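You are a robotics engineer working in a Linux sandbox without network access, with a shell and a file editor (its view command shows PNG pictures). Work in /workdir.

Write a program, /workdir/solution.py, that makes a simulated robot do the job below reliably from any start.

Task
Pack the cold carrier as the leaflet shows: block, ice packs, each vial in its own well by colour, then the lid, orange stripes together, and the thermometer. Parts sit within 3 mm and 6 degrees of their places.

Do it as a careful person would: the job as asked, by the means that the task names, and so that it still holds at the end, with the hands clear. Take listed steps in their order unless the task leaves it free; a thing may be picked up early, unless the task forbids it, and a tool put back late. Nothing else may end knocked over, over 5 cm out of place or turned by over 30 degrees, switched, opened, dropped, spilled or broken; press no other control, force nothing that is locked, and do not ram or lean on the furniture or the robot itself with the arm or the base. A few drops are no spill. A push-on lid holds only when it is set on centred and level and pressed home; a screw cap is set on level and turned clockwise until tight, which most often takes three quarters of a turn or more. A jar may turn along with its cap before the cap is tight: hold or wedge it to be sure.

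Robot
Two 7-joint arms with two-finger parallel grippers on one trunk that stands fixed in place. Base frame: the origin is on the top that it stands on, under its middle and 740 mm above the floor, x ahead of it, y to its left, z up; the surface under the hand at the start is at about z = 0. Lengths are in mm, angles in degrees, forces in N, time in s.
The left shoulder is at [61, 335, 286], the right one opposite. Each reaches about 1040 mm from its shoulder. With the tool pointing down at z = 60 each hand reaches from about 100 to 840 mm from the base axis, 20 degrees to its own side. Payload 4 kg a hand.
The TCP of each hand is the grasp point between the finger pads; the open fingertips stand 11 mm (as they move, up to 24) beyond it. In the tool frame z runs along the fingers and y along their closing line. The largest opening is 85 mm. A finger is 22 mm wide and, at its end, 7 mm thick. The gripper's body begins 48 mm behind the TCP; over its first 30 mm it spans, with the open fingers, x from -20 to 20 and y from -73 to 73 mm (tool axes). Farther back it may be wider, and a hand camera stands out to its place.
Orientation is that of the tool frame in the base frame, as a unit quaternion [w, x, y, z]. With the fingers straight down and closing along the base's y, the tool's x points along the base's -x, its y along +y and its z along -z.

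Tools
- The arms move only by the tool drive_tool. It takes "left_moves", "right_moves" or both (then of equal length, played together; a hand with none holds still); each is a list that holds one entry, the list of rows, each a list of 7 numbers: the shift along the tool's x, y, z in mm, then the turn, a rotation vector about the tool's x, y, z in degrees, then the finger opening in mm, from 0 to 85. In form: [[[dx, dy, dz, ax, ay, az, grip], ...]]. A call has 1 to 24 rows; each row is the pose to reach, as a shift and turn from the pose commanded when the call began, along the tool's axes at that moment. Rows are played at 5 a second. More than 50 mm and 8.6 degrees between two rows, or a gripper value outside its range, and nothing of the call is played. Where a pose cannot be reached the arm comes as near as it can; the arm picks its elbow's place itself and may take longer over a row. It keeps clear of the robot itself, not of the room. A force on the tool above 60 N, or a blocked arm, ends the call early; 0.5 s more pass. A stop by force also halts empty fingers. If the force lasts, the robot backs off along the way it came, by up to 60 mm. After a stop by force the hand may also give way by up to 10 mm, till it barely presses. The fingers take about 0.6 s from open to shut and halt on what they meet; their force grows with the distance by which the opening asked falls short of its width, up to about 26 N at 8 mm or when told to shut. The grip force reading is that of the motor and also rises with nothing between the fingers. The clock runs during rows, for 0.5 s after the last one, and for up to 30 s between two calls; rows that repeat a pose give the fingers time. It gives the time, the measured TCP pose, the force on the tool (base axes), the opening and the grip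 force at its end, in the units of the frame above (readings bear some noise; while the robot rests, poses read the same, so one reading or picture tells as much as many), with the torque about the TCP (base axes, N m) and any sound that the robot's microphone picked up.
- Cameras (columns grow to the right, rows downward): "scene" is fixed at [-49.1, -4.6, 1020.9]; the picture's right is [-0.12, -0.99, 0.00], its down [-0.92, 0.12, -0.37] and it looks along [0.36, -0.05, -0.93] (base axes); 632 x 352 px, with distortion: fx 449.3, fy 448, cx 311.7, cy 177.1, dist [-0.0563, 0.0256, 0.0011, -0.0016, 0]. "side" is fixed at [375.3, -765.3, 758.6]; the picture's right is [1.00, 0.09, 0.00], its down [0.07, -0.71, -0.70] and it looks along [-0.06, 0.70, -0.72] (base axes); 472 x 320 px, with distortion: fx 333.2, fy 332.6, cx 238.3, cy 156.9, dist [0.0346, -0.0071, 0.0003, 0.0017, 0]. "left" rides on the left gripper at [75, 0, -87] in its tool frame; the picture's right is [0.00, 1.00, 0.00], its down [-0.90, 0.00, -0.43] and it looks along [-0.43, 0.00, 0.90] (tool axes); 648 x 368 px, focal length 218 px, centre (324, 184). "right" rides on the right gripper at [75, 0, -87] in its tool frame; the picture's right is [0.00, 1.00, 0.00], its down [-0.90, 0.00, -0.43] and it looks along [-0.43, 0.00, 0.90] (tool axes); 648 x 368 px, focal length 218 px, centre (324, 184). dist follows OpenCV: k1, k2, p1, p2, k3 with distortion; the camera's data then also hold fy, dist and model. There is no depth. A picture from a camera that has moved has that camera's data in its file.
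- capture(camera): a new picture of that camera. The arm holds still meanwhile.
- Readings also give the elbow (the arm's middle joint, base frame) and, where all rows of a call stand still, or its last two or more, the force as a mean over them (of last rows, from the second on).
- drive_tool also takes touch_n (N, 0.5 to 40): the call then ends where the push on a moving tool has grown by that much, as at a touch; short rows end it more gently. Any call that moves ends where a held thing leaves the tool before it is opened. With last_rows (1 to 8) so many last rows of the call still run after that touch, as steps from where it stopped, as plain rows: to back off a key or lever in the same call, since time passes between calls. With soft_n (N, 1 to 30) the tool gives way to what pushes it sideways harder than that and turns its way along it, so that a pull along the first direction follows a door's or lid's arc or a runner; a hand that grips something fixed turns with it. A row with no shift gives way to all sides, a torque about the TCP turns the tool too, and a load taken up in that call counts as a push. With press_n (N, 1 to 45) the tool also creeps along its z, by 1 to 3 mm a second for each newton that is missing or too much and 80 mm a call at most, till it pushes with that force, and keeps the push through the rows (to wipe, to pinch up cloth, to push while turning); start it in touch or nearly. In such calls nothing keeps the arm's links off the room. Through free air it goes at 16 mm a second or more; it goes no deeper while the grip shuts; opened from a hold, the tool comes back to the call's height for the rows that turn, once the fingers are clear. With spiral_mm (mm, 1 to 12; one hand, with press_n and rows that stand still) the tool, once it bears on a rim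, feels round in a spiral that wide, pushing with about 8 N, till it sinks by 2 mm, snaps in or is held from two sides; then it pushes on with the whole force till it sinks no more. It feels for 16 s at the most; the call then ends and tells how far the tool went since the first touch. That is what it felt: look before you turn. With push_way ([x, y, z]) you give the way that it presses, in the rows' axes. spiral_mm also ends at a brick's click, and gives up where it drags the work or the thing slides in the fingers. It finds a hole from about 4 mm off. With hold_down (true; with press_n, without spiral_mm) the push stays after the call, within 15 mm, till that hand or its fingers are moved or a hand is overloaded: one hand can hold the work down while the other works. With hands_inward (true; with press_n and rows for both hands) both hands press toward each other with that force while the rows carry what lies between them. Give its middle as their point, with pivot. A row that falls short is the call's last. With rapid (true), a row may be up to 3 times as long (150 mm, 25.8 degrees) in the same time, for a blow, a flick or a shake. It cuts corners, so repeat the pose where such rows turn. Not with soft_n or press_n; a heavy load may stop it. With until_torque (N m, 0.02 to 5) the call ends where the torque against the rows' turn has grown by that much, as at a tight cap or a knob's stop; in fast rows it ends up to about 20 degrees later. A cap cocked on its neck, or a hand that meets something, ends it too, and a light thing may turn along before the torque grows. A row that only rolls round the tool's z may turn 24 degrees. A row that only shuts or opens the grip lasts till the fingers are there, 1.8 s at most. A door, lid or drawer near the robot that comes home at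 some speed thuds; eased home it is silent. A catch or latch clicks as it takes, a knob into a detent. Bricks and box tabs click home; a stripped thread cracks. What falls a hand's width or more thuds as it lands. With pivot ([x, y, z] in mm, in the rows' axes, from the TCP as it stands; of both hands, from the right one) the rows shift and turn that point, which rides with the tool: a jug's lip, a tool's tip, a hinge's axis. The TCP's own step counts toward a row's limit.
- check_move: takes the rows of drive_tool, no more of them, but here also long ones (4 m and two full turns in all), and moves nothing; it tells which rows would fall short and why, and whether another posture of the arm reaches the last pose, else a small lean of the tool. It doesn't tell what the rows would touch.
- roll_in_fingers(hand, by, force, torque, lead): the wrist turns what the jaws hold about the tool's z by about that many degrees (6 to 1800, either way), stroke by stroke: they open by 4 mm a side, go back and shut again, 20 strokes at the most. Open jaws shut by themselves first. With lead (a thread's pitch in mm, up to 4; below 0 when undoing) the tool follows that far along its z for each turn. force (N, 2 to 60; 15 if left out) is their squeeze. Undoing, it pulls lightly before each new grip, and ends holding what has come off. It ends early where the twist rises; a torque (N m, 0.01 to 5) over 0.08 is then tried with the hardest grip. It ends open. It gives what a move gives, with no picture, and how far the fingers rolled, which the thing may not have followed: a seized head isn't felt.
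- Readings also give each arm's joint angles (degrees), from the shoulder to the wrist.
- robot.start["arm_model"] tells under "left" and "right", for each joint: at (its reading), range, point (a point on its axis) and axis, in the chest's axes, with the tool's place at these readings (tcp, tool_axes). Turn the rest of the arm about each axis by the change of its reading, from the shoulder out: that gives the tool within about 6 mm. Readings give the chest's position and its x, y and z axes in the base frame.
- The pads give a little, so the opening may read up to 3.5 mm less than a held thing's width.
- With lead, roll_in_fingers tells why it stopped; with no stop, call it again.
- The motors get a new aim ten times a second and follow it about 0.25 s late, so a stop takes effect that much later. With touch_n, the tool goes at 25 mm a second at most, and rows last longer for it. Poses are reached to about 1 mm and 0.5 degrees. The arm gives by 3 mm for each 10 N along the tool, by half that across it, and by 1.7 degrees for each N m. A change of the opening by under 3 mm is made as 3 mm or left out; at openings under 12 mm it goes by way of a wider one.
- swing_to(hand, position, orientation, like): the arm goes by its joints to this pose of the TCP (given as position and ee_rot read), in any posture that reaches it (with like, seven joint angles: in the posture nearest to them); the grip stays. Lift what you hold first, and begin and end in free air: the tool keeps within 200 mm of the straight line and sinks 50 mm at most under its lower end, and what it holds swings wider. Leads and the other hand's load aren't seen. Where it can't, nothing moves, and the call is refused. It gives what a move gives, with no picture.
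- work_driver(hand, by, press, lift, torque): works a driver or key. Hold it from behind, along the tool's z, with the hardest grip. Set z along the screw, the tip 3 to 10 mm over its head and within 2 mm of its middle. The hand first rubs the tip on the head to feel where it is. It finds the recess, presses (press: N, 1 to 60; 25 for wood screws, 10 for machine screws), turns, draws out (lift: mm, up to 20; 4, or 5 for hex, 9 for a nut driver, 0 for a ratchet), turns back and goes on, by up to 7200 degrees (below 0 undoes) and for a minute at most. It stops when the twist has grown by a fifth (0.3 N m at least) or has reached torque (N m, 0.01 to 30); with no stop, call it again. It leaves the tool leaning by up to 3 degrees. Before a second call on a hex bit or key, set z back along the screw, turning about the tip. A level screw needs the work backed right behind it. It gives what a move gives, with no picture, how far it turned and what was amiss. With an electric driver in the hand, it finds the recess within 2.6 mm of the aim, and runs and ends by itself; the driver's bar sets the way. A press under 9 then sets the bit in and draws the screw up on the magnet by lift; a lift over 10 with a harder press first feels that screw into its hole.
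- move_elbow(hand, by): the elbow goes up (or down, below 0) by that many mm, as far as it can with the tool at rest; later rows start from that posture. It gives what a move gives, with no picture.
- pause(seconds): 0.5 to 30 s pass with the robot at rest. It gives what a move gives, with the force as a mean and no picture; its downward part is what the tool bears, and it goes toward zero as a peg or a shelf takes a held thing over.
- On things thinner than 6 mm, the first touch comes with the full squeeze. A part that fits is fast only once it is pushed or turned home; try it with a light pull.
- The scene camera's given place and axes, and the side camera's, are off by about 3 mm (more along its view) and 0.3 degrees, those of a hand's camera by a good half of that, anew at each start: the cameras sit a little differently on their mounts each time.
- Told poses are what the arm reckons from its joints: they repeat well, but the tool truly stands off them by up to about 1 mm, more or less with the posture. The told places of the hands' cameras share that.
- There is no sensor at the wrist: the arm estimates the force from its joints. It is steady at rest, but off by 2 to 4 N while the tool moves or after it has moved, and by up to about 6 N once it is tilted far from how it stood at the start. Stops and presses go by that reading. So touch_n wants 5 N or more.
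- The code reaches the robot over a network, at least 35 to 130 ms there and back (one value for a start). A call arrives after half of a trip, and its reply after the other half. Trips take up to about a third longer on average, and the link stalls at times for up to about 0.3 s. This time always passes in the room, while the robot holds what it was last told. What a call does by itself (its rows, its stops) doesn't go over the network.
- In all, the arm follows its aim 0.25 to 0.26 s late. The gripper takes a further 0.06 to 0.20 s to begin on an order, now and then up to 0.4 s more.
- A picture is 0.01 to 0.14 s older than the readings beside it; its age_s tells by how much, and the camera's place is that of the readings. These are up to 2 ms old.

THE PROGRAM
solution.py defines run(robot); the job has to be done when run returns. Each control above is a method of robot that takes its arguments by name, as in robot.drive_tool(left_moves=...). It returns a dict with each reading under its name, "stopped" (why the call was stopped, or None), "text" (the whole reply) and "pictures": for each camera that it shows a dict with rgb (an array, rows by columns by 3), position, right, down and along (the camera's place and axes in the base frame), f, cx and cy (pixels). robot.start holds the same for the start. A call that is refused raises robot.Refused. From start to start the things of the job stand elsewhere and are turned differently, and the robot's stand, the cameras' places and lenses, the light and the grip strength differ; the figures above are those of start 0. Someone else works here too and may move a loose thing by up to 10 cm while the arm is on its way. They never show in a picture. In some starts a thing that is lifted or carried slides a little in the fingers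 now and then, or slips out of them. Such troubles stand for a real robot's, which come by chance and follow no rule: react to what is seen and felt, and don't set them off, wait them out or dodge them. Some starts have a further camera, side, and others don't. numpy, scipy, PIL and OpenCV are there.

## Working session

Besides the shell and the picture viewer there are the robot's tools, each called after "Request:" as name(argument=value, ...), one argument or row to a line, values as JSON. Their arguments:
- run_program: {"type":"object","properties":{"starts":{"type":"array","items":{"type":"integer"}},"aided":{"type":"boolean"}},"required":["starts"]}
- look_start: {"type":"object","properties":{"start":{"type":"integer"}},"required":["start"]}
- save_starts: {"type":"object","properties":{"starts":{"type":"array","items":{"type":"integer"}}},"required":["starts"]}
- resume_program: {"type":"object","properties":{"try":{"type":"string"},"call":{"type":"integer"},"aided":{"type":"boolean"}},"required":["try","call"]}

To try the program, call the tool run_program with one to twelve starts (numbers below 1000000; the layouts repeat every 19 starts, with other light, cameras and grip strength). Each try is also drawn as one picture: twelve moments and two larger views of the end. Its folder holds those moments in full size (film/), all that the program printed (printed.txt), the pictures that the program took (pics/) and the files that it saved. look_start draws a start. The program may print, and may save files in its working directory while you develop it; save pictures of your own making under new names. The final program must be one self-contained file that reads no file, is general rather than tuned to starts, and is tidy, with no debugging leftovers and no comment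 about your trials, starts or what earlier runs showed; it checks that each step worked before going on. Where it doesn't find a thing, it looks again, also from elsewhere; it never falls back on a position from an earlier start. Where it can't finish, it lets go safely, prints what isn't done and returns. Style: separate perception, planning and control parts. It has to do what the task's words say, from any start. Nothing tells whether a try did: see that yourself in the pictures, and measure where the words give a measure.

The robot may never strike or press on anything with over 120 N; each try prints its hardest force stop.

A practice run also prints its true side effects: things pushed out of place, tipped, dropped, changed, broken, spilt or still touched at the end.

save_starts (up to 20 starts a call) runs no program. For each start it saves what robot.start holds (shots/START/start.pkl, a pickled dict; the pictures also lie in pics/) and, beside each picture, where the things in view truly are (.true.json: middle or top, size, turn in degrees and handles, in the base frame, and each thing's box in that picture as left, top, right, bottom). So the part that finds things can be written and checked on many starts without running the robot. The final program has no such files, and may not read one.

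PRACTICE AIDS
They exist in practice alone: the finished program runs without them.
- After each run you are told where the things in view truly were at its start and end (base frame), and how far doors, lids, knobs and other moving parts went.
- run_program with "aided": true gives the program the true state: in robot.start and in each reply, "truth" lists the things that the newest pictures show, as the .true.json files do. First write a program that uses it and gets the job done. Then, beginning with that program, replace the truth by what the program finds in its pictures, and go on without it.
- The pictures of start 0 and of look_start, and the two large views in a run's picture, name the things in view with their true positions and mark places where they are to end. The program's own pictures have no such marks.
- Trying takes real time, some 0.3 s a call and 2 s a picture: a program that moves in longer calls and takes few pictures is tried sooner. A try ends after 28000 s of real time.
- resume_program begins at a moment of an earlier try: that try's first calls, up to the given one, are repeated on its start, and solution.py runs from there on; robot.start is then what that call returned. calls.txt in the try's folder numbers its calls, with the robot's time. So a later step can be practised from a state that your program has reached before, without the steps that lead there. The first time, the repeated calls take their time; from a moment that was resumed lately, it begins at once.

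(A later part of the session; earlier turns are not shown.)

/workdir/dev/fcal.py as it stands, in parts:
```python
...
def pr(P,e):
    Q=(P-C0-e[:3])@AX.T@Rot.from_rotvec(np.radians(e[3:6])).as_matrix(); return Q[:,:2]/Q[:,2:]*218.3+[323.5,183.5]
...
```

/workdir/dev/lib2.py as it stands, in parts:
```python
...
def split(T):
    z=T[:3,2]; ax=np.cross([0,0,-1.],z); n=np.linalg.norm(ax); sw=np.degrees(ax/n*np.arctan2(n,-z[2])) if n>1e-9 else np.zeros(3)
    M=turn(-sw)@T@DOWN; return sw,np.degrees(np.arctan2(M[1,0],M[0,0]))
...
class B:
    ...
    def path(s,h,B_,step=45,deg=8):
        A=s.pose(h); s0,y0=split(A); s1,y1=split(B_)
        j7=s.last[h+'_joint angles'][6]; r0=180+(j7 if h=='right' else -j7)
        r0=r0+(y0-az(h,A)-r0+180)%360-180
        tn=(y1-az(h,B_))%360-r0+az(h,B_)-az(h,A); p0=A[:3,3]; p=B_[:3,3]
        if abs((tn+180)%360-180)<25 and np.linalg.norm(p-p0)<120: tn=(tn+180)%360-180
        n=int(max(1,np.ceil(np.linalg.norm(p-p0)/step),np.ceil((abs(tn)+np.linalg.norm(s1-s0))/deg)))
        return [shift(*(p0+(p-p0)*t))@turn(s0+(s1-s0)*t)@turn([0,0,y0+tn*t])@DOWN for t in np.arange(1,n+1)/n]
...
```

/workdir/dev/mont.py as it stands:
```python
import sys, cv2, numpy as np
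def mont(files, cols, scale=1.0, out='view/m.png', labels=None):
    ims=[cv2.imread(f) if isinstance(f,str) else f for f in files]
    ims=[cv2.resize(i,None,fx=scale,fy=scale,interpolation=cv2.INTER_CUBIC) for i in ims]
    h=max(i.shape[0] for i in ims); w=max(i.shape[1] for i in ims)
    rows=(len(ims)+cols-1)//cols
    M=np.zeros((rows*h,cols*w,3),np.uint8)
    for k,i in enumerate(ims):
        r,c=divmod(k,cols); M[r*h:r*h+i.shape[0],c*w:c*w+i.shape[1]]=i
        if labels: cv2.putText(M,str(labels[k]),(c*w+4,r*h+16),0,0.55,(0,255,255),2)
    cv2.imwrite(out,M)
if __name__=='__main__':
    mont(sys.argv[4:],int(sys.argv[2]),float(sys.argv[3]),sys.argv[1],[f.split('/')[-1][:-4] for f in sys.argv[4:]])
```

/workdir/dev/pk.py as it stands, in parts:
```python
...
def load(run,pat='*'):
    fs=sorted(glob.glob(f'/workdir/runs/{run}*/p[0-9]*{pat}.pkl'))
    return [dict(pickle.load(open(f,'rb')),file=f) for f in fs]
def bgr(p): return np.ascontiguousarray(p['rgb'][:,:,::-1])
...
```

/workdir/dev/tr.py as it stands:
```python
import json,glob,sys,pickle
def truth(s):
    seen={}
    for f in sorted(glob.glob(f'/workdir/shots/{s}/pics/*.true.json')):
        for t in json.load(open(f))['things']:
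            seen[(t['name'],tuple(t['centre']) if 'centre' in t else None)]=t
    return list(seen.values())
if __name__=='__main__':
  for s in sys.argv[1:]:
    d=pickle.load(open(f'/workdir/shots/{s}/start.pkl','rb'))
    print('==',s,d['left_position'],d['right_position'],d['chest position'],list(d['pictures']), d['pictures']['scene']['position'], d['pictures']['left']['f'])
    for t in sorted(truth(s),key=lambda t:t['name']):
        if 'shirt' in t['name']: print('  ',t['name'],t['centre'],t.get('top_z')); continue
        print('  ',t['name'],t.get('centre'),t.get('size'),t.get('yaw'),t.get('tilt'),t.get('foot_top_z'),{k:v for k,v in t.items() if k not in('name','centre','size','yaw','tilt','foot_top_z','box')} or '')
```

Request:
run_program(
  starts=[69,70,71,72,73,74,75,76,77],
  aided=true,
)

```text
start 69: the program ran to its end; ended at 64 s after 57 calls; force stops 0; side effects: none; picture: runs/010_start69/film.png
truly, at the start (base frame, mm): cold carrier base middle [428.0, 188.0, 26.0], turned 177.0 degrees; cold block middle [443.0, -26.0, 37.0], turned 15.0 degrees; cold carrier lid middle [526.0, 439.0, 63.0], turned -3.0 degrees; frozen vial middle [362.0, -33.0, 29.0], turned -90.0 degrees; frozen vial middle [362.0, -108.0, 29.0], turned -90.0 degrees; frozen vial middle [350.0, -260.0, 25.0], turned 141.0 degrees; frozen vial middle [297.0, -33.0, 29.0], turned -90.0 degrees; frozen vial middle [297.0, -108.0, 29.0], turned -90.0 degrees; frozen vial middle [297.0, -183.0, 29.0], turned -90.0 degrees; ice pack middle [307.0, 458.0, 37.0], turned -90.0 degrees; ice pack middle [307.0, 358.0, 37.0], turned -90.0 degrees; dial thermometer middle [530.0, -194.0, 19.0], turned -53.0 degrees; ice pack board middle [387.0,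 408.0, 8.0], turned -90.0 degrees; teal t-shirt middle [404.0, 680.0, 49.0], its own corners (two of the hem, then the upper outer ends) [[413.0, 587.0, 10.0], [385.0, 690.0, 7.0], [534.0, 599.0, 17.0], [344.0, 612.0, 6.0]], the middle of its top edge [436.0, 789.0, 10.0], 12% lying open; laundry basket middle [427.0, 688.0, 43.0], turned 0.0 degrees; vial board middle [387.0, -108.0, 19.0], turned -90.0 degrees
truly, at the end (base frame, mm): cold carrier base middle [428.0, 188.0, 26.0], turned 177.0 degrees; cold block middle [443.0, -26.0, 37.0], turned 15.0 degrees; cold carrier lid middle [526.0, 439.0, 63.0], turned -3.0 degrees; frozen vial middle [362.0, -33.0, 29.0], turned -90.0 degrees; frozen vial middle [362.0, -108.0, 29.0], turned -90.0 degrees; frozen vial middle [350.0, -260.0, 25.0], turned 141.0 degrees; frozen vial middle [297.0, -33.0, 29.0], turned -90.0 degrees; frozen vial middle [297.0, -108.0, 29.0], turned -90.0 degrees; frozen vial middle [297.0, -183.0, 29.0], turned -90.0 degrees; ice pack middle [307.0, 458.0, 37.0], turned -90.0 degrees; ice pack middle [307.0, 358.0, 37.0], turned -90.0 degrees; dial thermometer middle [530.0, -194.0, 19.0], turned -53.0 degrees; vial board middle [387.0, -108.0, 19.0], turned -90.0 degrees; ice pack board middle [387.0, 408.0, 8.0], turned -90.0 degrees; teal t-shirt middle [404.0, 680.0, 49.0], its own corners (two of the hem, then the upper outer ends) [[413.0, 587.0, 10.0], [385.0, 690.0, 7.0], [534.0, 599.0, 17.0], [344.0, 612.0, 6.0]], the middle of its top edge [436.0, 789.0, 10.0], 12% lying open; laundry basket middle [427.0, 688.0, 43.0], turned 0.0 degrees

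start 70: the program ran to its end; ended at 66 s after 58 calls; force stops 0; side effects: none; picture: runs/010_start70/film.png
truly, at the start (base frame, mm): cold carrier base middle [335.0, -64.0, 26.0], turned 174.0 degrees; cold block middle [462.0, -268.0, 37.0], turned -90.0 degrees; cold carrier lid middle [441.0, 210.0, 63.0], turned -88.0 degrees; frozen vial middle [362.0, -233.0, 29.0], turned -90.0 degrees; frozen vial middle [362.0, -308.0, 29.0], turned -90.0 degrees; frozen vial middle [356.0, -471.0, 25.0], turned 39.0 degrees; frozen vial middle [297.0, -233.0, 29.0], turned -90.0 degrees; frozen vial middle [297.0, -308.0, 29.0], turned -90.0 degrees; frozen vial middle [177.0, -431.0, 25.0], turned 128.0 degrees; ice pack middle [299.0, 255.0, 37.0], turned -88.0 degrees; ice pack middle [303.0, 155.0, 37.0], turned -88.0 degrees; dial thermometer middle [462.0, -383.0, 28.0], turned -90.0 degrees; cold carrier leaflet middle [644.0, -50.0, 133.0], turned -90.0 degrees; ice pack board middle [381.0, 208.0, 8.0], turned -88.0 degrees; vial board middle [387.0, -308.0, 19.0], turned -90.0 degrees
truly, at the end (base frame, mm): cold carrier base middle [335.0, -64.0, 26.0], turned 174.0 degrees; cold block middle [462.0, -268.0, 37.0], turned -90.0 degrees; cold carrier lid middle [441.0, 210.0, 63.0], turned -88.0 degrees; frozen vial middle [362.0, -233.0, 29.0], turned -90.0 degrees; frozen vial middle [362.0, -308.0, 29.0], turned -90.0 degrees; frozen vial middle [356.0, -471.0, 25.0], turned 39.0 degrees; frozen vial middle [297.0, -233.0, 29.0], turned -90.0 degrees; frozen vial middle [297.0, -308.0, 29.0], turned -90.0 degrees; frozen vial middle [177.0, -431.0, 25.0], turned 128.0 degrees; ice pack middle [299.0, 255.0, 37.0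], turned -88.0 degrees; ice pack middle [303.0, 155.0, 37.0], turned -88.0 degrees; dial thermometer middle [462.0, -383.0, 28.0], turned -90.0 degrees; vial board middle [387.0, -308.0, 19.0], turned -90.0 degrees; teal t-shirt middle [404.0, 480.0, 49.0], its own corners (two of the hem, then the upper outer ends) [[413.0, 387.0, 10.0], [385.0, 490.0, 7.0], [534.0, 399.0, 17.0], [344.0, 412.0, 6.0]], the middle of its top edge [436.0, 589.0, 10.0], 12% lying open; laundry basket middle [427.0, 488.0, 43.0], turned 0.0 degrees; ice pack board middle [381.0, 208.0, 8.0], turned -88.0 degrees

start 71: the program ran to its end; ended at 65 s after 57 calls; force stops 0; side effects: none; picture: runs/010_start71/film.png
truly, at the start (base frame, mm): cold carrier base middle [189.0, 149.0, 26.0], turned 99.0 degrees; cold block middle [397.0, -82.0, 37.0], turned -76.0 degrees; cold carrier lid middle [347.0, 408.0, 63.0], turned -90.0 degrees; frozen vial middle [262.0, -33.0, 29.0], turned -90.0 degrees; frozen vial middle [262.0, -108.0, 29.0], turned -90.0 degrees; frozen vial middle [262.0, -183.0, 29.0], turned -90.0 degrees; frozen vial middle [197.0, -33.0, 29.0], turned -90.0 degrees; frozen vial middle [197.0, -108.0, 29.0], turned -90.0 degrees; frozen vial middle [76.0, -186.0, 25.0], turned 153.0 degrees; ice pack middle [207.0, 458.0, 37.0], turned -90.0 degrees; ice pack middle [207.0, 358.0, 37.0], turned -90.0 degrees; dial thermometer middle [362.0, -183.0, 28.0], turned -90.0 degrees; cold carrier leaflet middle [544.0, 150.0, 133.0], turned -90.0 degrees; ice pack board middle [287.0, 408.0, 8.0], turned -90.0 degrees; vial board middle [287.0, -108.0, 19.0], turned -90.0 degrees; teal t-shirt middle [304.0, 680.0, 49.0], its own corners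 (two of the hem, then the upper outer ends) [[313.0, 587.0, 10.0], [285.0, 690.0, 7.0], [434.0, 599.0, 17.0], [244.0, 612.0, 6.0]], the middle of its top edge [336.0, 789.0, 10.0], 12% lying open
truly, at the end (base frame, mm): cold carrier base middle [189.0, 149.0, 26.0], turned 99.0 degrees; cold block middle [397.0, -82.0, 37.0], turned -76.0 degrees; cold carrier lid middle [347.0, 408.0, 63.0], turned -90.0 degrees; frozen vial middle [262.0, -33.0, 29.0], turned -90.0 degrees; frozen vial middle [262.0, -108.0, 29.0], turned -90.0 degrees; frozen vial middle [262.0, -183.0, 29.0], turned -90.0 degrees; frozen vial middle [197.0, -33.0, 29.0], turned -90.0 degrees; frozen vial middle [197.0, -108.0, 29.0], turned -90.0 degrees; frozen vial middle [76.0, -186.0, 25.0], turned 153.0 degrees; ice pack middle [207.0, 458.0, 37.0], turned -90.0 degrees; ice pack middle [207.0, 358.0, 37.0], turned -90.0 degrees; dial thermometer middle [362.0, -183.0, 28.0], turned -90.0 degrees; vial board middle [287.0, -108.0, 19.0], turned -90.0 degrees; ice pack board middle [287.0, 408.0, 8.0], turned -90.0 degrees; teal t-shirt middle [304.0, 680.0, 49.0], its own corners (two of the hem, then the upper outer ends) [[313.0, 587.0, 10.0], [285.0, 690.0, 7.0], [434.0, 599.0, 17.0], [244.0, 612.0, 6.0]], the middle of its top edge [336.0, 789.0, 10.0], 12% lying open; laundry basket middle [327.0, 688.0, 43.0], turned 0.0 degrees

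start 72: the program ran to its end; ended at 63 s after 58 calls; force stops 0; side effects: none; picture: runs/010_start72/film.png
truly, at the start (base frame, mm): cold carrier base middle [359.0, -86.0, 26.0], turned -2.0 degrees; cold block middle [462.0, -268.0, 37.0], turned -90.0 degrees; cold carrier lid middle [447.0, 208.0, 63.0], turned -90.0 degrees; frozen vial middle [362.0, -233.0, 29.0], turned -90.0 degrees; frozen vial middle [362.0, -308.0, 29.0], turned -90.0 degrees; frozen vial middle [362.0, -383.0, 29.0], turned -90.0 degrees; frozen vial middle [297.0, -233.0, 29.0], turned -90.0 degrees; frozen vial middle [297.0, -308.0, 29.0], turned -90.0 degrees; frozen vial middle [362.0, -467.0, 25.0], turned 2.0 degrees; ice pack middle [307.0, 258.0, 37.0], turned -90.0 degrees; ice pack middle [307.0, 158.0, 37.0], turned -90.0 degrees; dial thermometer middle [462.0, -383.0, 28.0], turned -90.0 degrees; vial board middle [387.0, -308.0, 19.0], turned -90.0 degrees; ice pack board middle [387.0, 208.0, 8.0], turned -90.0 degrees; cold carrier leaflet middle [643.0, -63.0, 133.0], turned -89.0 degrees
truly, at the end (base frame, mm): cold carrier base middle [359.0, -86.0, 26.0], turned -2.0 degrees; cold block middle [462.0, -268.0, 37.0], turned -90.0 degrees; cold carrier lid middle [447.0, 208.0, 63.0], turned -90.0 degrees; frozen vial middle [362.0, -233.0, 29.0], turned -90.0 degrees; frozen vial middle [362.0, -308.0, 29.0], turned -90.0 degrees; frozen vial middle [362.0, -383.0, 29.0], turned -90.0 degrees; frozen vial middle [297.0, -233.0, 29.0], turned -90.0 degrees; frozen vial middle [297.0, -308.0, 29.0], turned -90.0 degrees; frozen vial middle [362.0, -467.0, 25.0], turned 2.0 degrees; ice pack middle [307.0, 258.0, 37.0],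 turned -90.0 degrees; ice pack middle [307.0, 158.0, 37.0], turned -90.0 degrees; dial thermometer middle [462.0, -383.0, 28.0], turned -90.0 degrees; vial board middle [387.0, -308.0, 19.0], turned -90.0 degrees; teal t-shirt middle [404.0, 480.0, 49.0], its own corners (two of the hem, then the upper outer ends) [[413.0, 387.0, 10.0], [385.0, 490.0, 7.0], [534.0, 399.0, 17.0], [344.0, 412.0, 6.0]], the middle of its top edge [436.0, 589.0, 10.0], 12% lying open; laundry basket middle [427.0, 488.0, 43.0], turned 0.0 degrees; cold carrier leaflet middle [643.0, -63.0, 133.0], turned -89.0 degrees

start 73: the program ran to its end; ended at 68 s after 58 calls; force stops 0; side effects: none; picture: runs/010_start73/film.png
truly, at the start (base frame, mm): cold carrier base middle [395.0, -67.0, 26.0], turned -4.0 degrees; cold block middle [468.0, -281.0, 37.0], turned -76.0 degrees; cold carrier lid middle [447.0, 208.0, 63.0], turned -90.0 degrees; frozen vial middle [353.0, -227.0, 29.0], turned -90.0 degrees; frozen vial middle [353.0, -302.0, 29.0], turned -90.0 degrees; frozen vial middle [353.0, -377.0, 29.0], turned -90.0 degrees; frozen vial middle [288.0, -227.0, 29.0], turned -90.0 degrees; frozen vial middle [288.0, -302.0, 29.0], turned -90.0 degrees; frozen vial middle [330.0, -447.0, 25.0], turned 141.0 degrees; ice pack middle [307.0, 258.0, 37.0], turned -90.0 degrees; ice pack middle [307.0, 158.0, 37.0], turned -90.0 degrees; dial thermometer middle [567.0, -433.0, 24.0], turned 55.0 degrees; vial board middle [378.0, -302.0, 19.0], turned -90.0 degrees; ice pack board middle [387.0, 208.0, 8.0], turned -90.0 degrees; cold carrier leaflet middle [644.0, -50.0, 133.0], turned -90.0 degrees
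truly, at the end (base frame, mm): cold carrier base middle [395.0, -67.0, 26.0], turned -4.0 degrees; cold block middle [468.0, -281.0, 37.0], turned -76.0 degrees; cold carrier lid middle [447.0, 208.0, 63.0], turned -90.0 degrees; frozen vial middle [353.0, -227.0, 29.0], turned -90.0 degrees; frozen vial middle [353.0, -302.0, 29.0], turned -90.0 degrees; frozen vial middle [353.0, -377.0, 29.0], turned -90.0 degrees; frozen vial middle [288.0, -227.0, 29.0], turned -90.0 degrees; frozen vial middle [288.0, -302.0, 29.0], turned -90.0 degrees; frozen vial middle [330.0, -447.0, 25.0], turned 141.0 degrees; ice pack middle [307.0, 258.0, 37.0], turned -90.0 degrees; ice pack middle [307.0, 158.0, 37.0], turned -90.0 degrees; dial thermometer middle [567.0, -433.0, 24.0], turned 55.0 degrees; vial board middle [378.0, -302.0, 19.0], turned -90.0 degrees; teal t-shirt middle [404.0, 480.0, 49.0], its own corners (two of the hem, then the upper outer ends) [[413.0, 387.0, 10.0], [385.0, 490.0, 7.0], [534.0, 399.0, 17.0], [344.0, 412.0, 6.0]], the middle of its top edge [436.0, 589.0, 10.0], 12% lying open; laundry basket middle [427.0, 488.0, 43.0], turned 0.0 degrees; cold carrier leaflet middle [644.0, -50.0, 133.0], turned -90.0 degrees

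start 74: the program ran to its end; ended at 64 s after 58 calls; force stops 0; side effects: none; picture: runs/010_start74/film.png
truly, at the start (base frame, mm): cold carrier base middle [201.0, -31.0, 26.0], turned -33.0 degrees; cold block middle [394.0, -275.0, 37.0], turned 95.0 degrees; cold carrier lid middle [325.0, 232.0, 63.0], turned -92.0 degrees; frozen vial middle [262.0, -233.0, 29.0], turned -90.0 degrees; frozen vial middle [262.0, -308.0, 29.0], turned -90.0 degrees; frozen vial middle [262.0, -383.0, 29.0], turned -90.0 degrees; frozen vial middle [197.0, -233.0, 29.0], turned -90.0 degrees; frozen vial middle [197.0, -308.0, 29.0], turned -90.0 degrees; frozen vial middle [220.0, -446.0, 25.0], turned -9.0 degrees; ice pack middle [206.0, 275.0, 37.0], turned -91.0 degrees; ice pack middle [204.0, 175.0, 37.0], turned -91.0 degrees; dial thermometer middle [362.0, -383.0, 28.0], turned -90.0 degrees; cold carrier leaflet middle [548.0, -65.0, 133.0], turned -90.0 degrees; vial board middle [287.0, -308.0, 19.0], turned -90.0 degrees; ice pack board middle [285.0, 223.0, 8.0], turned -91.0 degrees
truly, at the end (base frame, mm): cold carrier base middle [201.0, -31.0, 26.0], turned -33.0 degrees; cold block middle [394.0, -275.0, 37.0], turned 95.0 degrees; cold carrier lid middle [325.0, 232.0, 63.0], turned -92.0 degrees; frozen vial middle [262.0, -233.0, 29.0], turned -90.0 degrees; frozen vial middle [262.0, -308.0, 29.0], turned -90.0 degrees; frozen vial middle [262.0, -383.0, 29.0], turned -90.0 degrees; frozen vial middle [197.0, -233.0, 29.0], turned -90.0 degrees; frozen vial middle [197.0, -308.0, 29.0], turned -90.0 degrees; frozen vial middle [220.0, -446.0, 25.0], turned -9.0 degrees; ice pack middle [206.0, 275.0, 37.0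], turned -91.0 degrees; ice pack middle [204.0, 175.0, 37.0], turned -91.0 degrees; dial thermometer middle [362.0, -383.0, 28.0], turned -90.0 degrees; vial board middle [287.0, -308.0, 19.0], turned -90.0 degrees; teal t-shirt middle [304.0, 480.0, 49.0], its own corners (two of the hem, then the upper outer ends) [[313.0, 387.0, 10.0], [285.0, 490.0, 7.0], [434.0, 399.0, 17.0], [244.0, 412.0, 6.0]], the middle of its top edge [336.0, 589.0, 10.0], 12% lying open; laundry basket middle [327.0, 488.0, 43.0], turned 0.0 degrees; ice pack board middle [285.0, 223.0, 8.0], turned -91.0 degrees

start 75: the program ran to its end; ended at 62 s after 57 calls; force stops 0; side effects: none; picture: runs/010_start75/film.png
truly, at the start (base frame, mm): cold carrier base middle [328.0, 190.0, 26.0], turned -175.0 degrees; cold block middle [436.0, 20.0, 37.0], turned 97.0 degrees; cold carrier lid middle [447.0, 408.0, 63.0], turned -90.0 degrees; frozen vial middle [362.0, -33.0, 29.0], turned -90.0 degrees; frozen vial middle [362.0, -108.0, 29.0], turned -90.0 degrees; frozen vial middle [362.0, -183.0, 29.0], turned -90.0 degrees; frozen vial middle [297.0, -33.0, 29.0], turned -90.0 degrees; frozen vial middle [297.0, -108.0, 29.0], turned -90.0 degrees; frozen vial middle [297.0, -183.0, 29.0], turned -90.0 degrees; ice pack middle [307.0, 458.0, 37.0], turned -90.0 degrees; ice pack middle [307.0, 358.0, 37.0], turned -90.0 degrees; dial thermometer middle [606.0, -153.0, 24.0], turned -62.0 degrees; vial board middle [387.0, -108.0, 19.0], turned -90.0 degrees; ice pack board middle [387.0, 408.0, 8.0], turned -90.0 degrees; cold carrier leaflet middle [644.0, 150.0, 133.0], turned -90.0 degrees; teal t-shirt middle [404.0, 680.0, 49.0], its own corners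 (two of the hem, then the upper outer ends) [[413.0, 587.0, 10.0], [385.0, 690.0, 7.0], [534.0, 599.0, 17.0], [344.0, 612.0, 6.0]], the middle of its top edge [436.0, 789.0, 10.0], 12% lying open
truly, at the end (base frame, mm): cold carrier base middle [328.0, 190.0, 26.0], turned -175.0 degrees; cold block middle [436.0, 20.0, 37.0], turned 97.0 degrees; cold carrier lid middle [447.0, 408.0, 63.0], turned -90.0 degrees; frozen vial middle [362.0, -33.0, 29.0], turned -90.0 degrees; frozen vial middle [362.0, -108.0, 29.0], turned -90.0 degrees; frozen vial middle [362.0, -183.0, 29.0], turned -90.0 degrees; frozen vial middle [297.0, -33.0, 29.0], turned -90.0 degrees; frozen vial middle [297.0, -108.0, 29.0], turned -90.0 degrees; frozen vial middle [297.0, -183.0, 29.0], turned -90.0 degrees; ice pack middle [307.0, 458.0, 37.0], turned -90.0 degrees; ice pack middle [307.0, 358.0, 37.0], turned -90.0 degrees; dial thermometer middle [606.0, -153.0, 24.0], turned -62.0 degrees; vial board middle [387.0, -108.0, 19.0], turned -90.0 degrees; ice pack board middle [387.0, 408.0, 8.0], turned -90.0 degrees; teal t-shirt middle [404.0, 680.0, 49.0], its own corners (two of the hem, then the upper outer ends) [[413.0, 587.0, 10.0], [385.0, 690.0, 7.0], [534.0, 599.0, 17.0], [344.0, 612.0, 6.0]], the middle of its top edge [436.0, 789.0, 10.0], 12% lying open; laundry basket middle [427.0, 688.0, 43.0], turned 0.0 degrees

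start 76: the program ran to its end; ended at 60 s after 58 calls; force stops 0; side effects: none; picture: runs/010_start76/film.png
truly, at the start (base frame, mm): cold carrier base middle [408.0, -63.0, 26.0], turned 1.0 degrees; cold block middle [458.0, -204.0, 37.0], turned 87.0 degrees; cold carrier lid middle [447.0, 208.0, 63.0], turned -90.0 degrees; frozen vial middle [362.0, -233.0, 29.0], turned -90.0 degrees; frozen vial middle [362.0, -308.0, 29.0], turned -90.0 degrees; frozen vial middle [337.0, -446.0, 25.0], turned 2.0 degrees; frozen vial middle [297.0, -233.0, 29.0], turned -90.0 degrees; frozen vial middle [240.0, -323.0, 25.0], turned 106.0 degrees; frozen vial middle [251.0, -446.0, 25.0], turned -2.0 degrees; ice pack middle [307.0, 258.0, 37.0], turned -90.0 degrees; ice pack middle [307.0, 158.0, 37.0], turned -90.0 degrees; dial thermometer middle [462.0, -383.0, 28.0], turned -90.0 degrees; vial board middle [387.0, -308.0, 19.0], turned -90.0 degrees; cold carrier leaflet middle [644.0, -50.0, 133.0], turned -90.0 degrees; ice pack board middle [387.0, 208.0, 8.0], turned -90.0 degrees
truly, at the end (base frame, mm): cold carrier base middle [408.0, -63.0, 26.0], turned 1.0 degrees; cold block middle [458.0, -204.0, 37.0], turned 87.0 degrees; cold carrier lid middle [447.0, 208.0, 63.0], turned -90.0 degrees; frozen vial middle [362.0, -233.0, 29.0], turned -90.0 degrees; frozen vial middle [362.0, -308.0, 29.0], turned -90.0 degrees; frozen vial middle [337.0, -446.0, 25.0], turned 2.0 degrees; frozen vial middle [297.0, -233.0, 29.0], turned -90.0 degrees; frozen vial middle [240.0, -323.0, 25.0], turned 106.0 degrees; frozen vial middle [251.0, -446.0, 25.0], turned -2.0 degrees; ice pack middle [307.0, 258.0, 37.0], turned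 -90.0 degrees; ice pack middle [307.0, 158.0, 37.0], turned -90.0 degrees; dial thermometer middle [462.0, -383.0, 28.0], turned -90.0 degrees; vial board middle [387.0, -308.0, 19.0], turned -90.0 degrees; teal t-shirt middle [404.0, 480.0, 49.0], its own corners (two of the hem, then the upper outer ends) [[413.0, 387.0, 10.0], [385.0, 490.0, 7.0], [534.0, 399.0, 17.0], [344.0, 412.0, 6.0]], the middle of its top edge [436.0, 589.0, 10.0], 12% lying open; laundry basket middle [427.0, 488.0, 43.0], turned 0.0 degrees; ice pack board middle [387.0, 208.0, 8.0], turned -90.0 degrees

start 77: the program ran to its end; ended at 61 s after 57 calls; force stops 0; side effects: none; picture: runs/010_start77/film.png
truly, at the start (base frame, mm): cold carrier base middle [445.0, 147.0, 26.0], turned 101.0 degrees; cold block middle [450.0, -17.0, 37.0], turned -170.0 degrees; cold carrier lid middle [447.0, 408.0, 63.0], turned -90.0 degrees; frozen vial middle [362.0, -33.0, 29.0], turned -90.0 degrees; frozen vial middle [362.0, -108.0, 29.0], turned -90.0 degrees; frozen vial middle [362.0, -183.0, 29.0], turned -90.0 degrees; frozen vial middle [297.0, -33.0, 29.0], turned -90.0 degrees; frozen vial middle [297.0, -108.0, 29.0], turned -90.0 degrees; frozen vial middle [191.0, -167.0, 25.0], turned 2.0 degrees; ice pack middle [307.0, 458.0, 37.0], turned -90.0 degrees; ice pack middle [307.0, 358.0, 37.0], turned -90.0 degrees; dial thermometer middle [462.0, -183.0, 28.0], turned -90.0 degrees; teal t-shirt middle [404.0, 680.0, 49.0], its own corners (two of the hem, then the upper outer ends) [[413.0, 587.0, 10.0], [385.0, 690.0, 7.0], [534.0, 599.0, 17.0], [344.0, 612.0, 6.0]], the middle of its top edge [436.0, 789.0, 10.0], 12% lying open; laundry basket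 middle [427.0, 688.0, 43.0], turned 0.0 degrees; ice pack board middle [387.0, 408.0, 8.0], turned -90.0 degrees; vial board middle [387.0, -108.0, 19.0], turned -90.0 degrees
truly, at the end (base frame, mm): cold carrier base middle [445.0, 147.0, 26.0], turned 101.0 degrees; cold block middle [450.0, -17.0, 37.0], turned -170.0 degrees; cold carrier lid middle [447.0, 408.0, 63.0], turned -90.0 degrees; frozen vial middle [362.0, -33.0, 29.0], turned -90.0 degrees; frozen vial middle [362.0, -108.0, 29.0], turned -90.0 degrees; frozen vial middle [362.0, -183.0, 29.0], turned -90.0 degrees; frozen vial middle [297.0, -33.0, 29.0], turned -90.0 degrees; frozen vial middle [297.0, -108.0, 29.0], turned -90.0 degrees; frozen vial middle [191.0, -167.0, 25.0], turned 2.0 degrees; ice pack middle [307.0, 458.0, 37.0], turned -90.0 degrees; ice pack middle [307.0, 358.0, 37.0], turned -90.0 degrees; dial thermometer middle [462.0, -183.0, 28.0], turned -90.0 degrees; vial board middle [387.0, -108.0, 19.0], turned -90.0 degrees; ice pack board middle [387.0, 408.0, 8.0], turned -90.0 degrees; teal t-shirt middle [404.0, 680.0, 49.0], its own corners (two of the hem, then the upper outer ends) [[413.0, 587.0, 10.0], [385.0, 690.0, 7.0], [534.0, 599.0, 17.0], [344.0, 612.0, 6.0]], the middle of its top edge [436.0, 789.0, 10.0], 12% lying open; laundry basket middle [427.0, 688.0, 43.0], turned 0.0 degrees
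```

```bash
cd /workdir
python3 - <<'E'
import sys; sys.path.insert(0,'dev')
from pk import *
P=load('009_start59')
mont([bgr(p) for p in P[2:20]],3,0.85,'view/m.png',[p['file'].split('/')[-1][:-4] for p in P[2:]])
E
```

```text
(no output)
```

View /workdir/view/m.png

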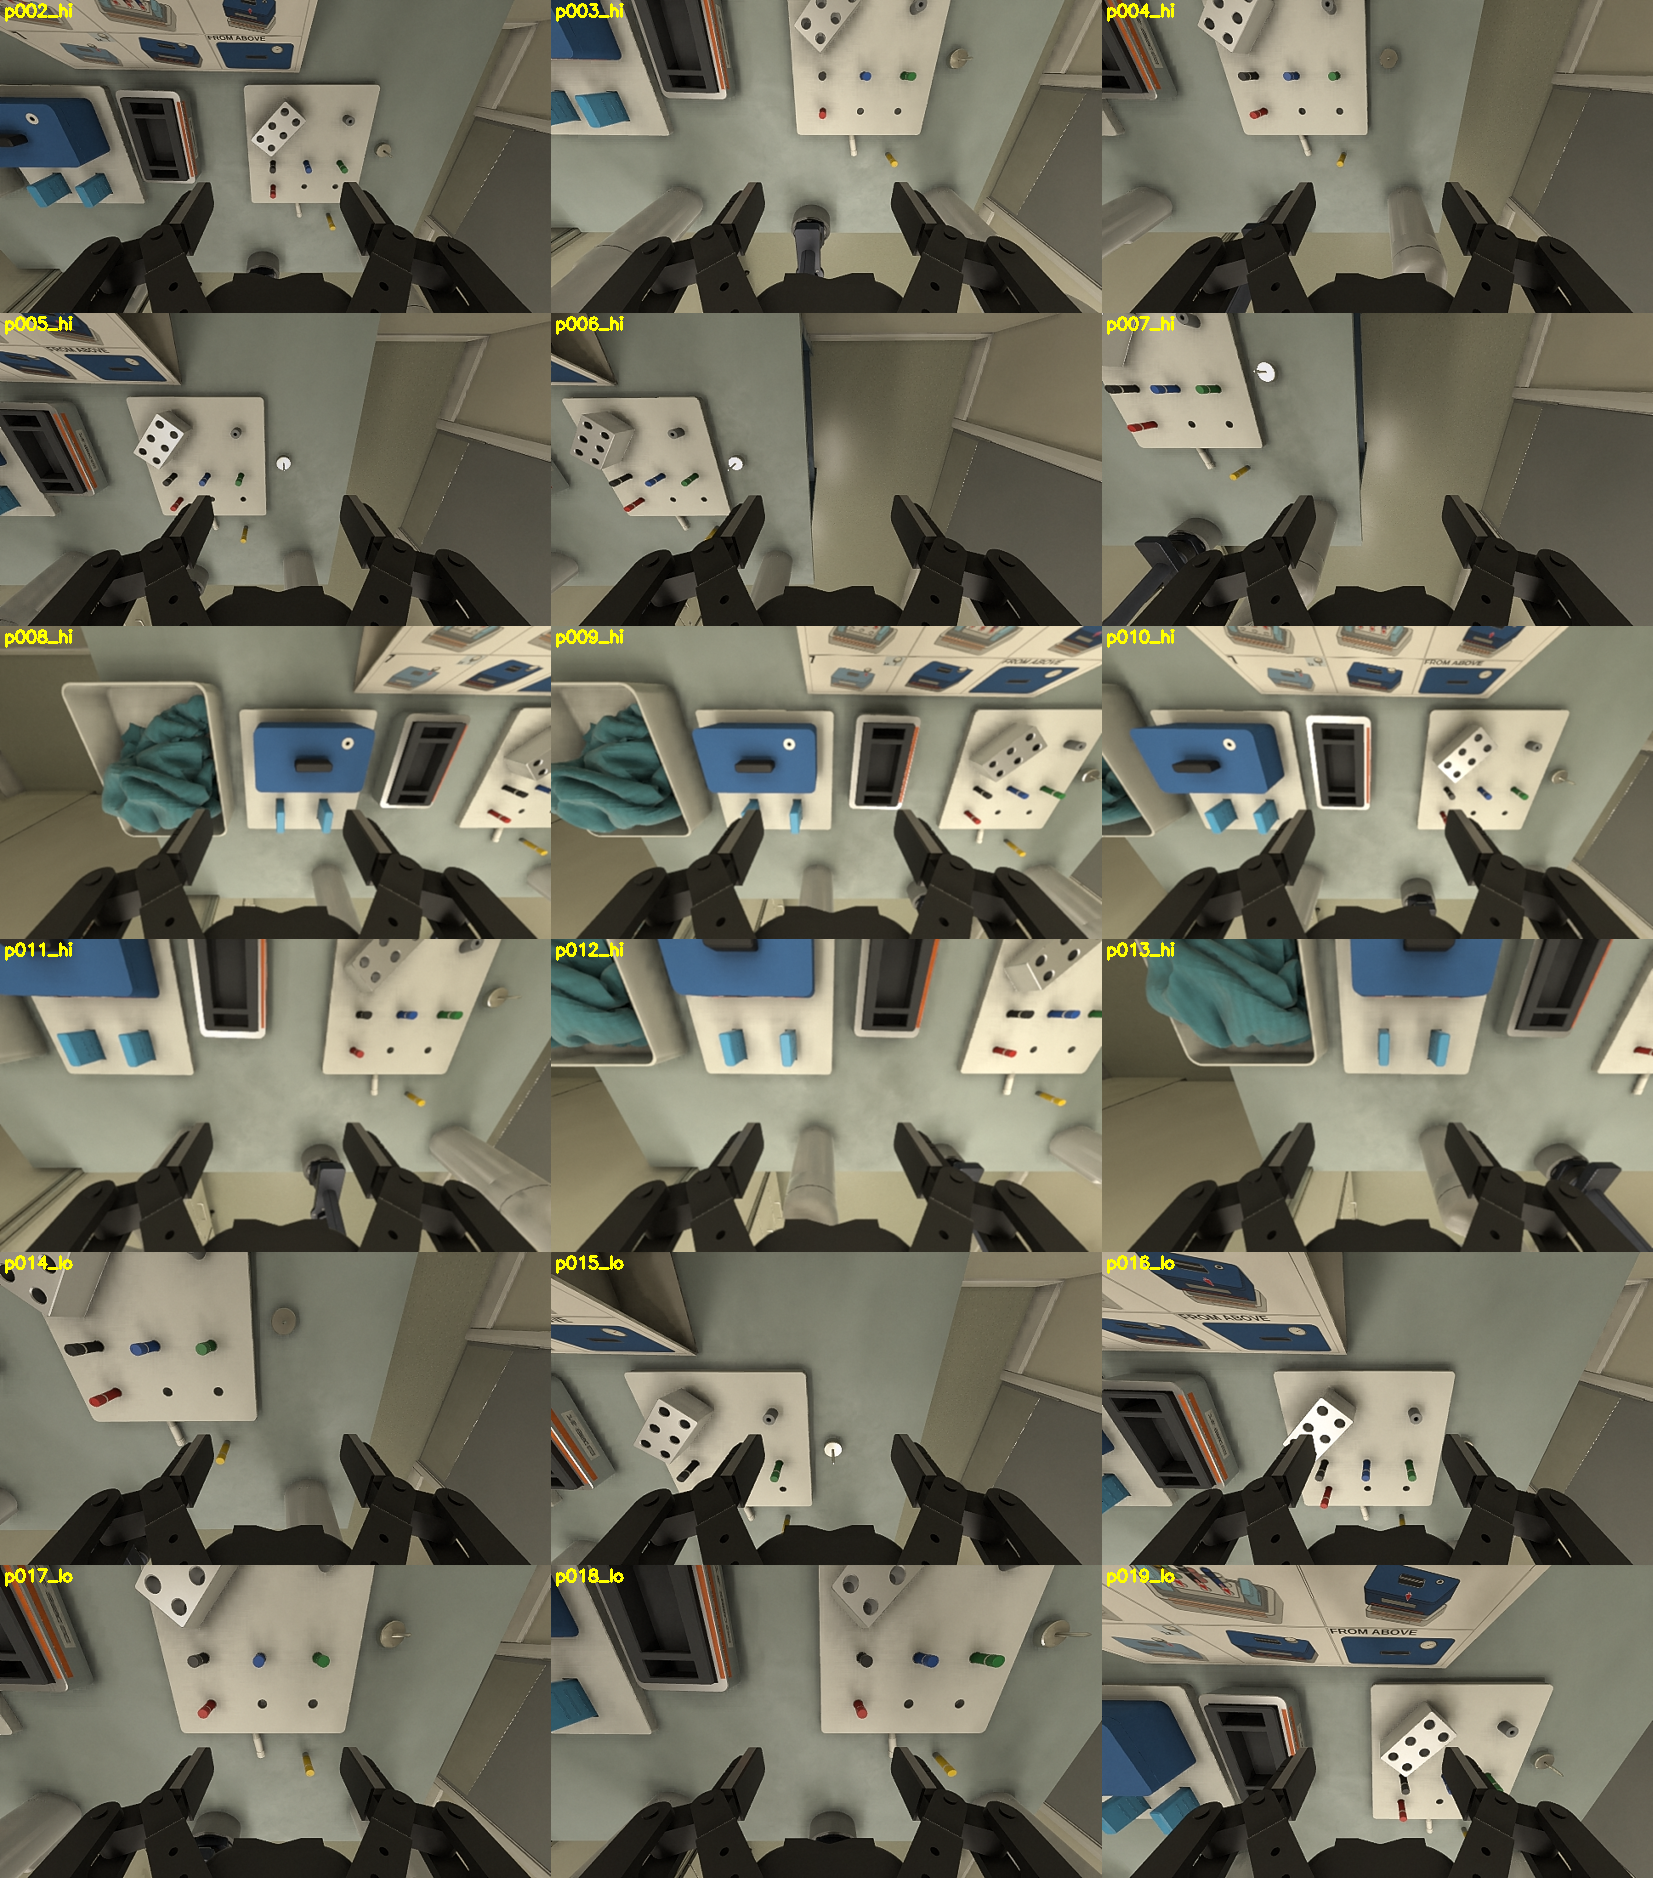

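```bash
cd /workdir
python3 - <<'E'
import sys; sys.path.insert(0,'dev')
from pk import *
import pickle,glob
ims=[];lab=[]
def crop(p,c,w=70,s=3):
    d=np.array(c)-p['position']; z=d@p['along']; u=d@p['right']/z*p['f']+p['cx']; v=d@p['down']/z*p['f']+p['cy']
    im=cv2.getRectSubPix(bgr(p),(w,w),(u,v)); return cv2.resize(im,None,fx=s,fy=s,interpolation=cv2.INTER_CUBIC)
for s in (60,66,67,68,69,75,76):
    P=load('0*_start%d'%s); T=pickle.load(open(glob.glob('runs/0*_start%d/truth.pkl'%s)[0],'rb'))
    th=[t for t in T if 'thermo' in t['name']][0]
    for k in (20,21,15): ims.append(crop(P[k],th['centre'],84,3)); lab.append(f'{s} {k}')
P=load('009_start59')
for k in (22,23,17): ims.append(crop(P[k],[222,-98,6],84,3)); lab.append(f'v {k}')
mont(ims,6,1,'view/m.png',lab)
E
```

```text
(no output)
```

View /workdir/view/m.png

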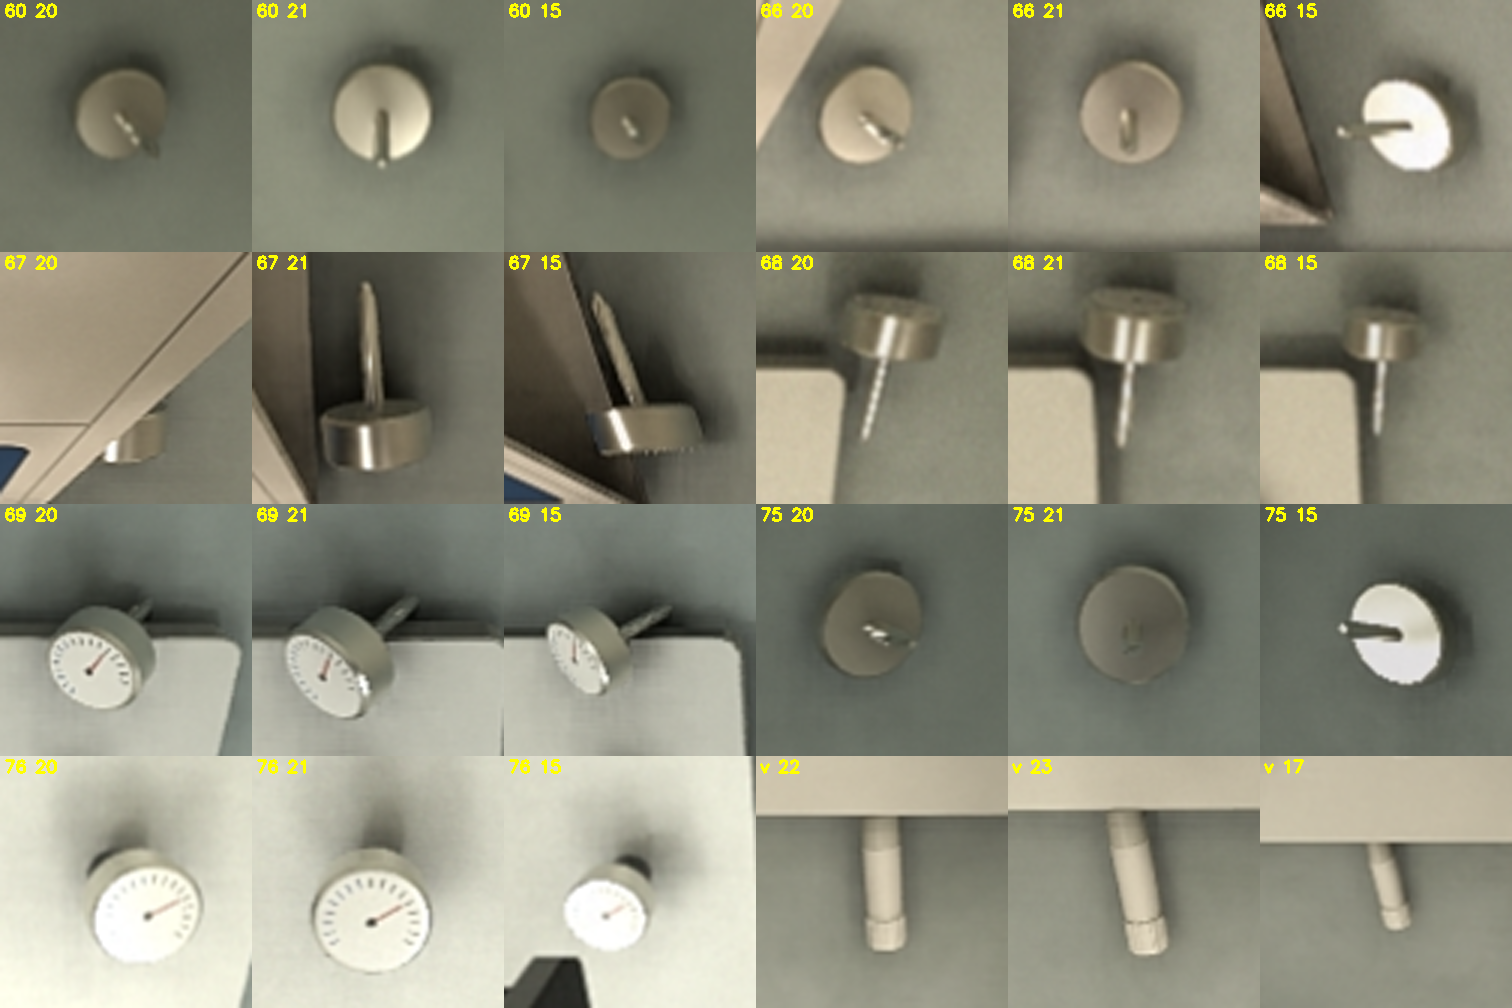

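```bash
cd /workdir; cat > dev/data.py <<'E'
import sys; sys.path.insert(0,'/workdir/dev')
from pk import *
from tr import truth as shot_truth
import os
COL=['black','blue','green','red','white','yellow']
def get(s):
    d=glob.glob('/workdir/runs/0*_start%d/truth.pkl'%s)[0]; T=pickle.load(open(d,'rb')); P=load(os.path.dirname(d).split('/')[-1])
    D={}; v=[t for t in T if t['name']=='frozen vial']; assert len(v)==6
    for c,t in zip(COL,v): D[c]=t
    for k,t in enumerate(t for t in T if t['name']=='ice pack'): D['ice%d'%k]=t
    for k,n in dict(base='cold carrier base',block='cold block',lid='cold carrier lid',th='dial thermometer',vb='vial board',ib='ice pack board',leaf='cold carrier leaflet').items():
        D[k]=[t for t in T if t['name']==n][0]
    return P,D
E
python3 - <<'E'
import sys; sys.path.insert(0,'dev')
from data import *
S={}
def smp(p,c):
    d=np.array(c)-p['position']; z=d@p['along']; u=d@p['right']/z*p['f']+p['cx']-.5; v=d@p['down']/z*p['f']+p['cy']-.5
    if z<0 or not(30<u<618 and 5<v<210): return None
    return cv2.getRectSubPix(p['rgb'],(2,2),(u,v),patchType=cv2.CV_32F).reshape(-1,3).mean(0)+4
def at(t,x,y,z):
    a=np.radians(t['yaw']); return [t['centre'][0]+x*np.cos(a)-y*np.sin(a),t['centre'][1]+x*np.sin(a)+y*np.cos(a),z]
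for s in range(59,78):
    P,D=get(s)
    pts={c:[*D[c]['centre'][:2],D[c]['centre'][2]+25] for c in COL if not D[c]['tilt']}
    pts.update({c+'_side':[*D[c]['centre'][:2],D[c]['centre'][2]+5] for c in COL if not D[c]['tilt']})
    pts.update(ice=at(D['ice0'],0,0,70),ice_side=at(D['ice1'],0,0,35),lid=at(D['lid'],-60,-20,86),stripe=at(D['base'],0,-53,40),liner=at(D['base'],0,37,52),board=at(D['vb'],110,20,16),table=[120,-60 if D['base']['centre'][1]>0 else 120,0],block=at(D['block'],17,0,58),shirt=[D['ib']['centre'][0],D['ib']['centre'][1]+280,60])
    for p in P[2:]:
        med=np.median(p['rgb'][:210].reshape(-1,3),0)+4
        for k,c in pts.items():
            v=smp(p,c)
            if v is not None: S.setdefault(k,[]).append([np.log(v[0]/v[1]),np.log(v[2]/v[1]),np.log(v[0]/v[1]/med[0]*med[1]),np.log(v[2]/v[1]/med[2]*med[1]),np.log(v.mean()/med.mean())])
for k,v in S.items():
    q=np.percentile(v,[5,50,95],axis=0)
    print('%-12s'%k,len(v),' | '.join('%5.2f %5.2f %5.2f'%tuple(q[:,i]) for i in range(5)))
E
```

```text
black        252 -0.04  0.05  0.11 | -0.18 -0.12 -0.05 |  0.01  0.05  0.07 | -0.08  0.02  0.06 | -1.10 -0.74 -0.38
blue         254 -0.50 -0.30 -0.15 |  0.29  0.41  0.51 | -0.50 -0.30 -0.17 |  0.43  0.54  0.62 | -0.59 -0.22 -0.01
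green        222 -0.77 -0.58 -0.35 | -0.72 -0.59 -0.42 | -0.75 -0.58 -0.35 | -0.59 -0.46 -0.27 | -0.65 -0.41 -0.13
black_side   270 -0.03  0.05  0.11 | -0.29 -0.17 -0.08 |  0.02  0.05  0.09 | -0.17 -0.05  0.03 | -1.53 -0.92 -0.33
blue_side    265 -0.41 -0.16 -0.00 |  0.03  0.25  0.47 | -0.39 -0.15 -0.01 |  0.16  0.37  0.58 | -0.89 -0.51 -0.20
green_side   240 -0.69 -0.44 -0.14 | -0.71 -0.55 -0.30 | -0.68 -0.42 -0.13 | -0.57 -0.42 -0.18 | -1.04 -0.70 -0.31
stripe       196  0.03  0.41  0.66 | -0.67 -0.30 -0.09 |  0.05  0.42  0.66 | -0.55 -0.18  0.04 | -0.68 -0.12  0.28
liner        176 -0.06  0.03  0.08 | -0.13 -0.09 -0.02 | -0.01  0.03  0.14 | -0.08  0.03  0.10 | -0.82 -0.68 -0.41
board        237 -0.03  0.04  0.08 | -0.17 -0.13 -0.08 |  0.01  0.05  0.06 | -0.05 -0.00  0.06 |  0.25  0.36  0.48
block        204 -0.03  0.04  0.08 | -0.17 -0.10 -0.01 | -0.01  0.04  0.06 | -0.07  0.04  0.12 |  0.02  0.44  0.72
red          187  0.72  0.90  1.23 | -0.26 -0.16 -0.09 |  0.73  0.90  1.21 | -0.16 -0.02  0.01 | -0.50 -0.28 -0.07
yellow       157  0.12  0.19  0.23 | -1.61 -1.15 -0.88 |  0.16  0.20  0.22 | -1.48 -1.02 -0.72 | -0.08  0.11  0.29
red_side     196  0.31  0.70  1.05 | -0.31 -0.19 -0.12 |  0.33  0.73  1.07 | -0.18 -0.08 -0.01 | -0.95 -0.60 -0.17
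yellow_side  173  0.13  0.19  0.25 | -1.51 -1.05 -0.58 |  0.14  0.20  0.24 | -1.38 -0.93 -0.49 | -0.50 -0.35  0.13
ice_side     89 -0.57 -0.47 -0.37 |  0.09  0.12  0.19 | -0.52 -0.45 -0.26 |  0.10  0.22  0.27 | -0.46 -0.15  0.22
lid          109 -0.49 -0.41 -0.36 |  0.26  0.29  0.36 | -0.42 -0.41 -0.29 |  0.30  0.38  0.46 | -0.33 -0.18  0.17
shirt        84 -0.52 -0.43 -0.31 | -0.09 -0.04  0.04 | -0.48 -0.40 -0.29 | -0.04  0.04  0.12 | -1.10 -0.18  0.04
ice          69 -0.63 -0.50 -0.40 |  0.08  0.13  0.19 | -0.60 -0.48 -0.31 |  0.11  0.21  0.26 |  0.00  0.14  0.54
white        164 -0.02  0.05  0.09 | -0.16 -0.13 -0.06 |  0.01  0.05  0.07 | -0.05 -0.00  0.06 |  0.26  0.44  0.62
white_side   178 -0.02  0.05  0.10 | -0.22 -0.18 -0.11 |  0.03  0.06  0.07 | -0.09 -0.05  0.01 | -0.22 -0.04  0.39
table        10 -0.02 -0.01  0.01 | -0.14 -0.12 -0.10 | -0.01 -0.00  0.00 | -0.00  0.01  0.02 |  0.02  0.05  0.13
```

```bash
cd /workdir; python3 - <<'E'
import sys; sys.path.insert(0,'dev')
from pk import *
from fcal import pr
P=load('007'); 
def ext(w): return np.sqrt(57.15**2-(w/2-5.8)**2)-32.8
def pieces(w):
    e=ext(w); h=w/2
    pad=[(x,h+y,e+z) for x in(-11,11) for y,z in((0,0),(7,0),(8,-38),(0,-38))]
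    knuckle=[(x,h+y,e+z) for x in(-13.5,13.5) for y,z in((7,-22),(12,-22),(31,-56),(0,-46),(1,-38))]
    link=[(x,y,z) for x in(-19.5,19.5) for y,z in((h+1,e-44),(h+12,e-41),(20,-92),(6,-84))]
    outer=[(x,y,z) for x in(-13.5,13.5) for y,z in((h+31,e-56),(h+16,e-46),(30,-95),(50+h*.5,-100))]
    return pad,knuckle,link,outer
ims=[]
for k in (2,1,22,4,16,7):
    p=P[k]; im=np.clip(bgr(p)[170:,100:548]*1.9,0,255).astype('u1'); im=cv2.resize(im,None,fx=2,fy=2,interpolation=cv2.INTER_CUBIC)
    w=p['read'][p['hand']+'_gripper_width']
    for pc,c in zip(pieces(w),[(0,0,255),(0,255,0),(255,0,0),(0,255,255)]):
        uv=(pr(np.array(pc,float),np.zeros(6))-[100,170])*2+.5
        cv2.polylines(im,[cv2.convexHull(uv.astype('i4'))],True,c,1)
    ims.append(im)
mont(ims,2,1,'view/m.png')
E
```

```text
(no output)
```

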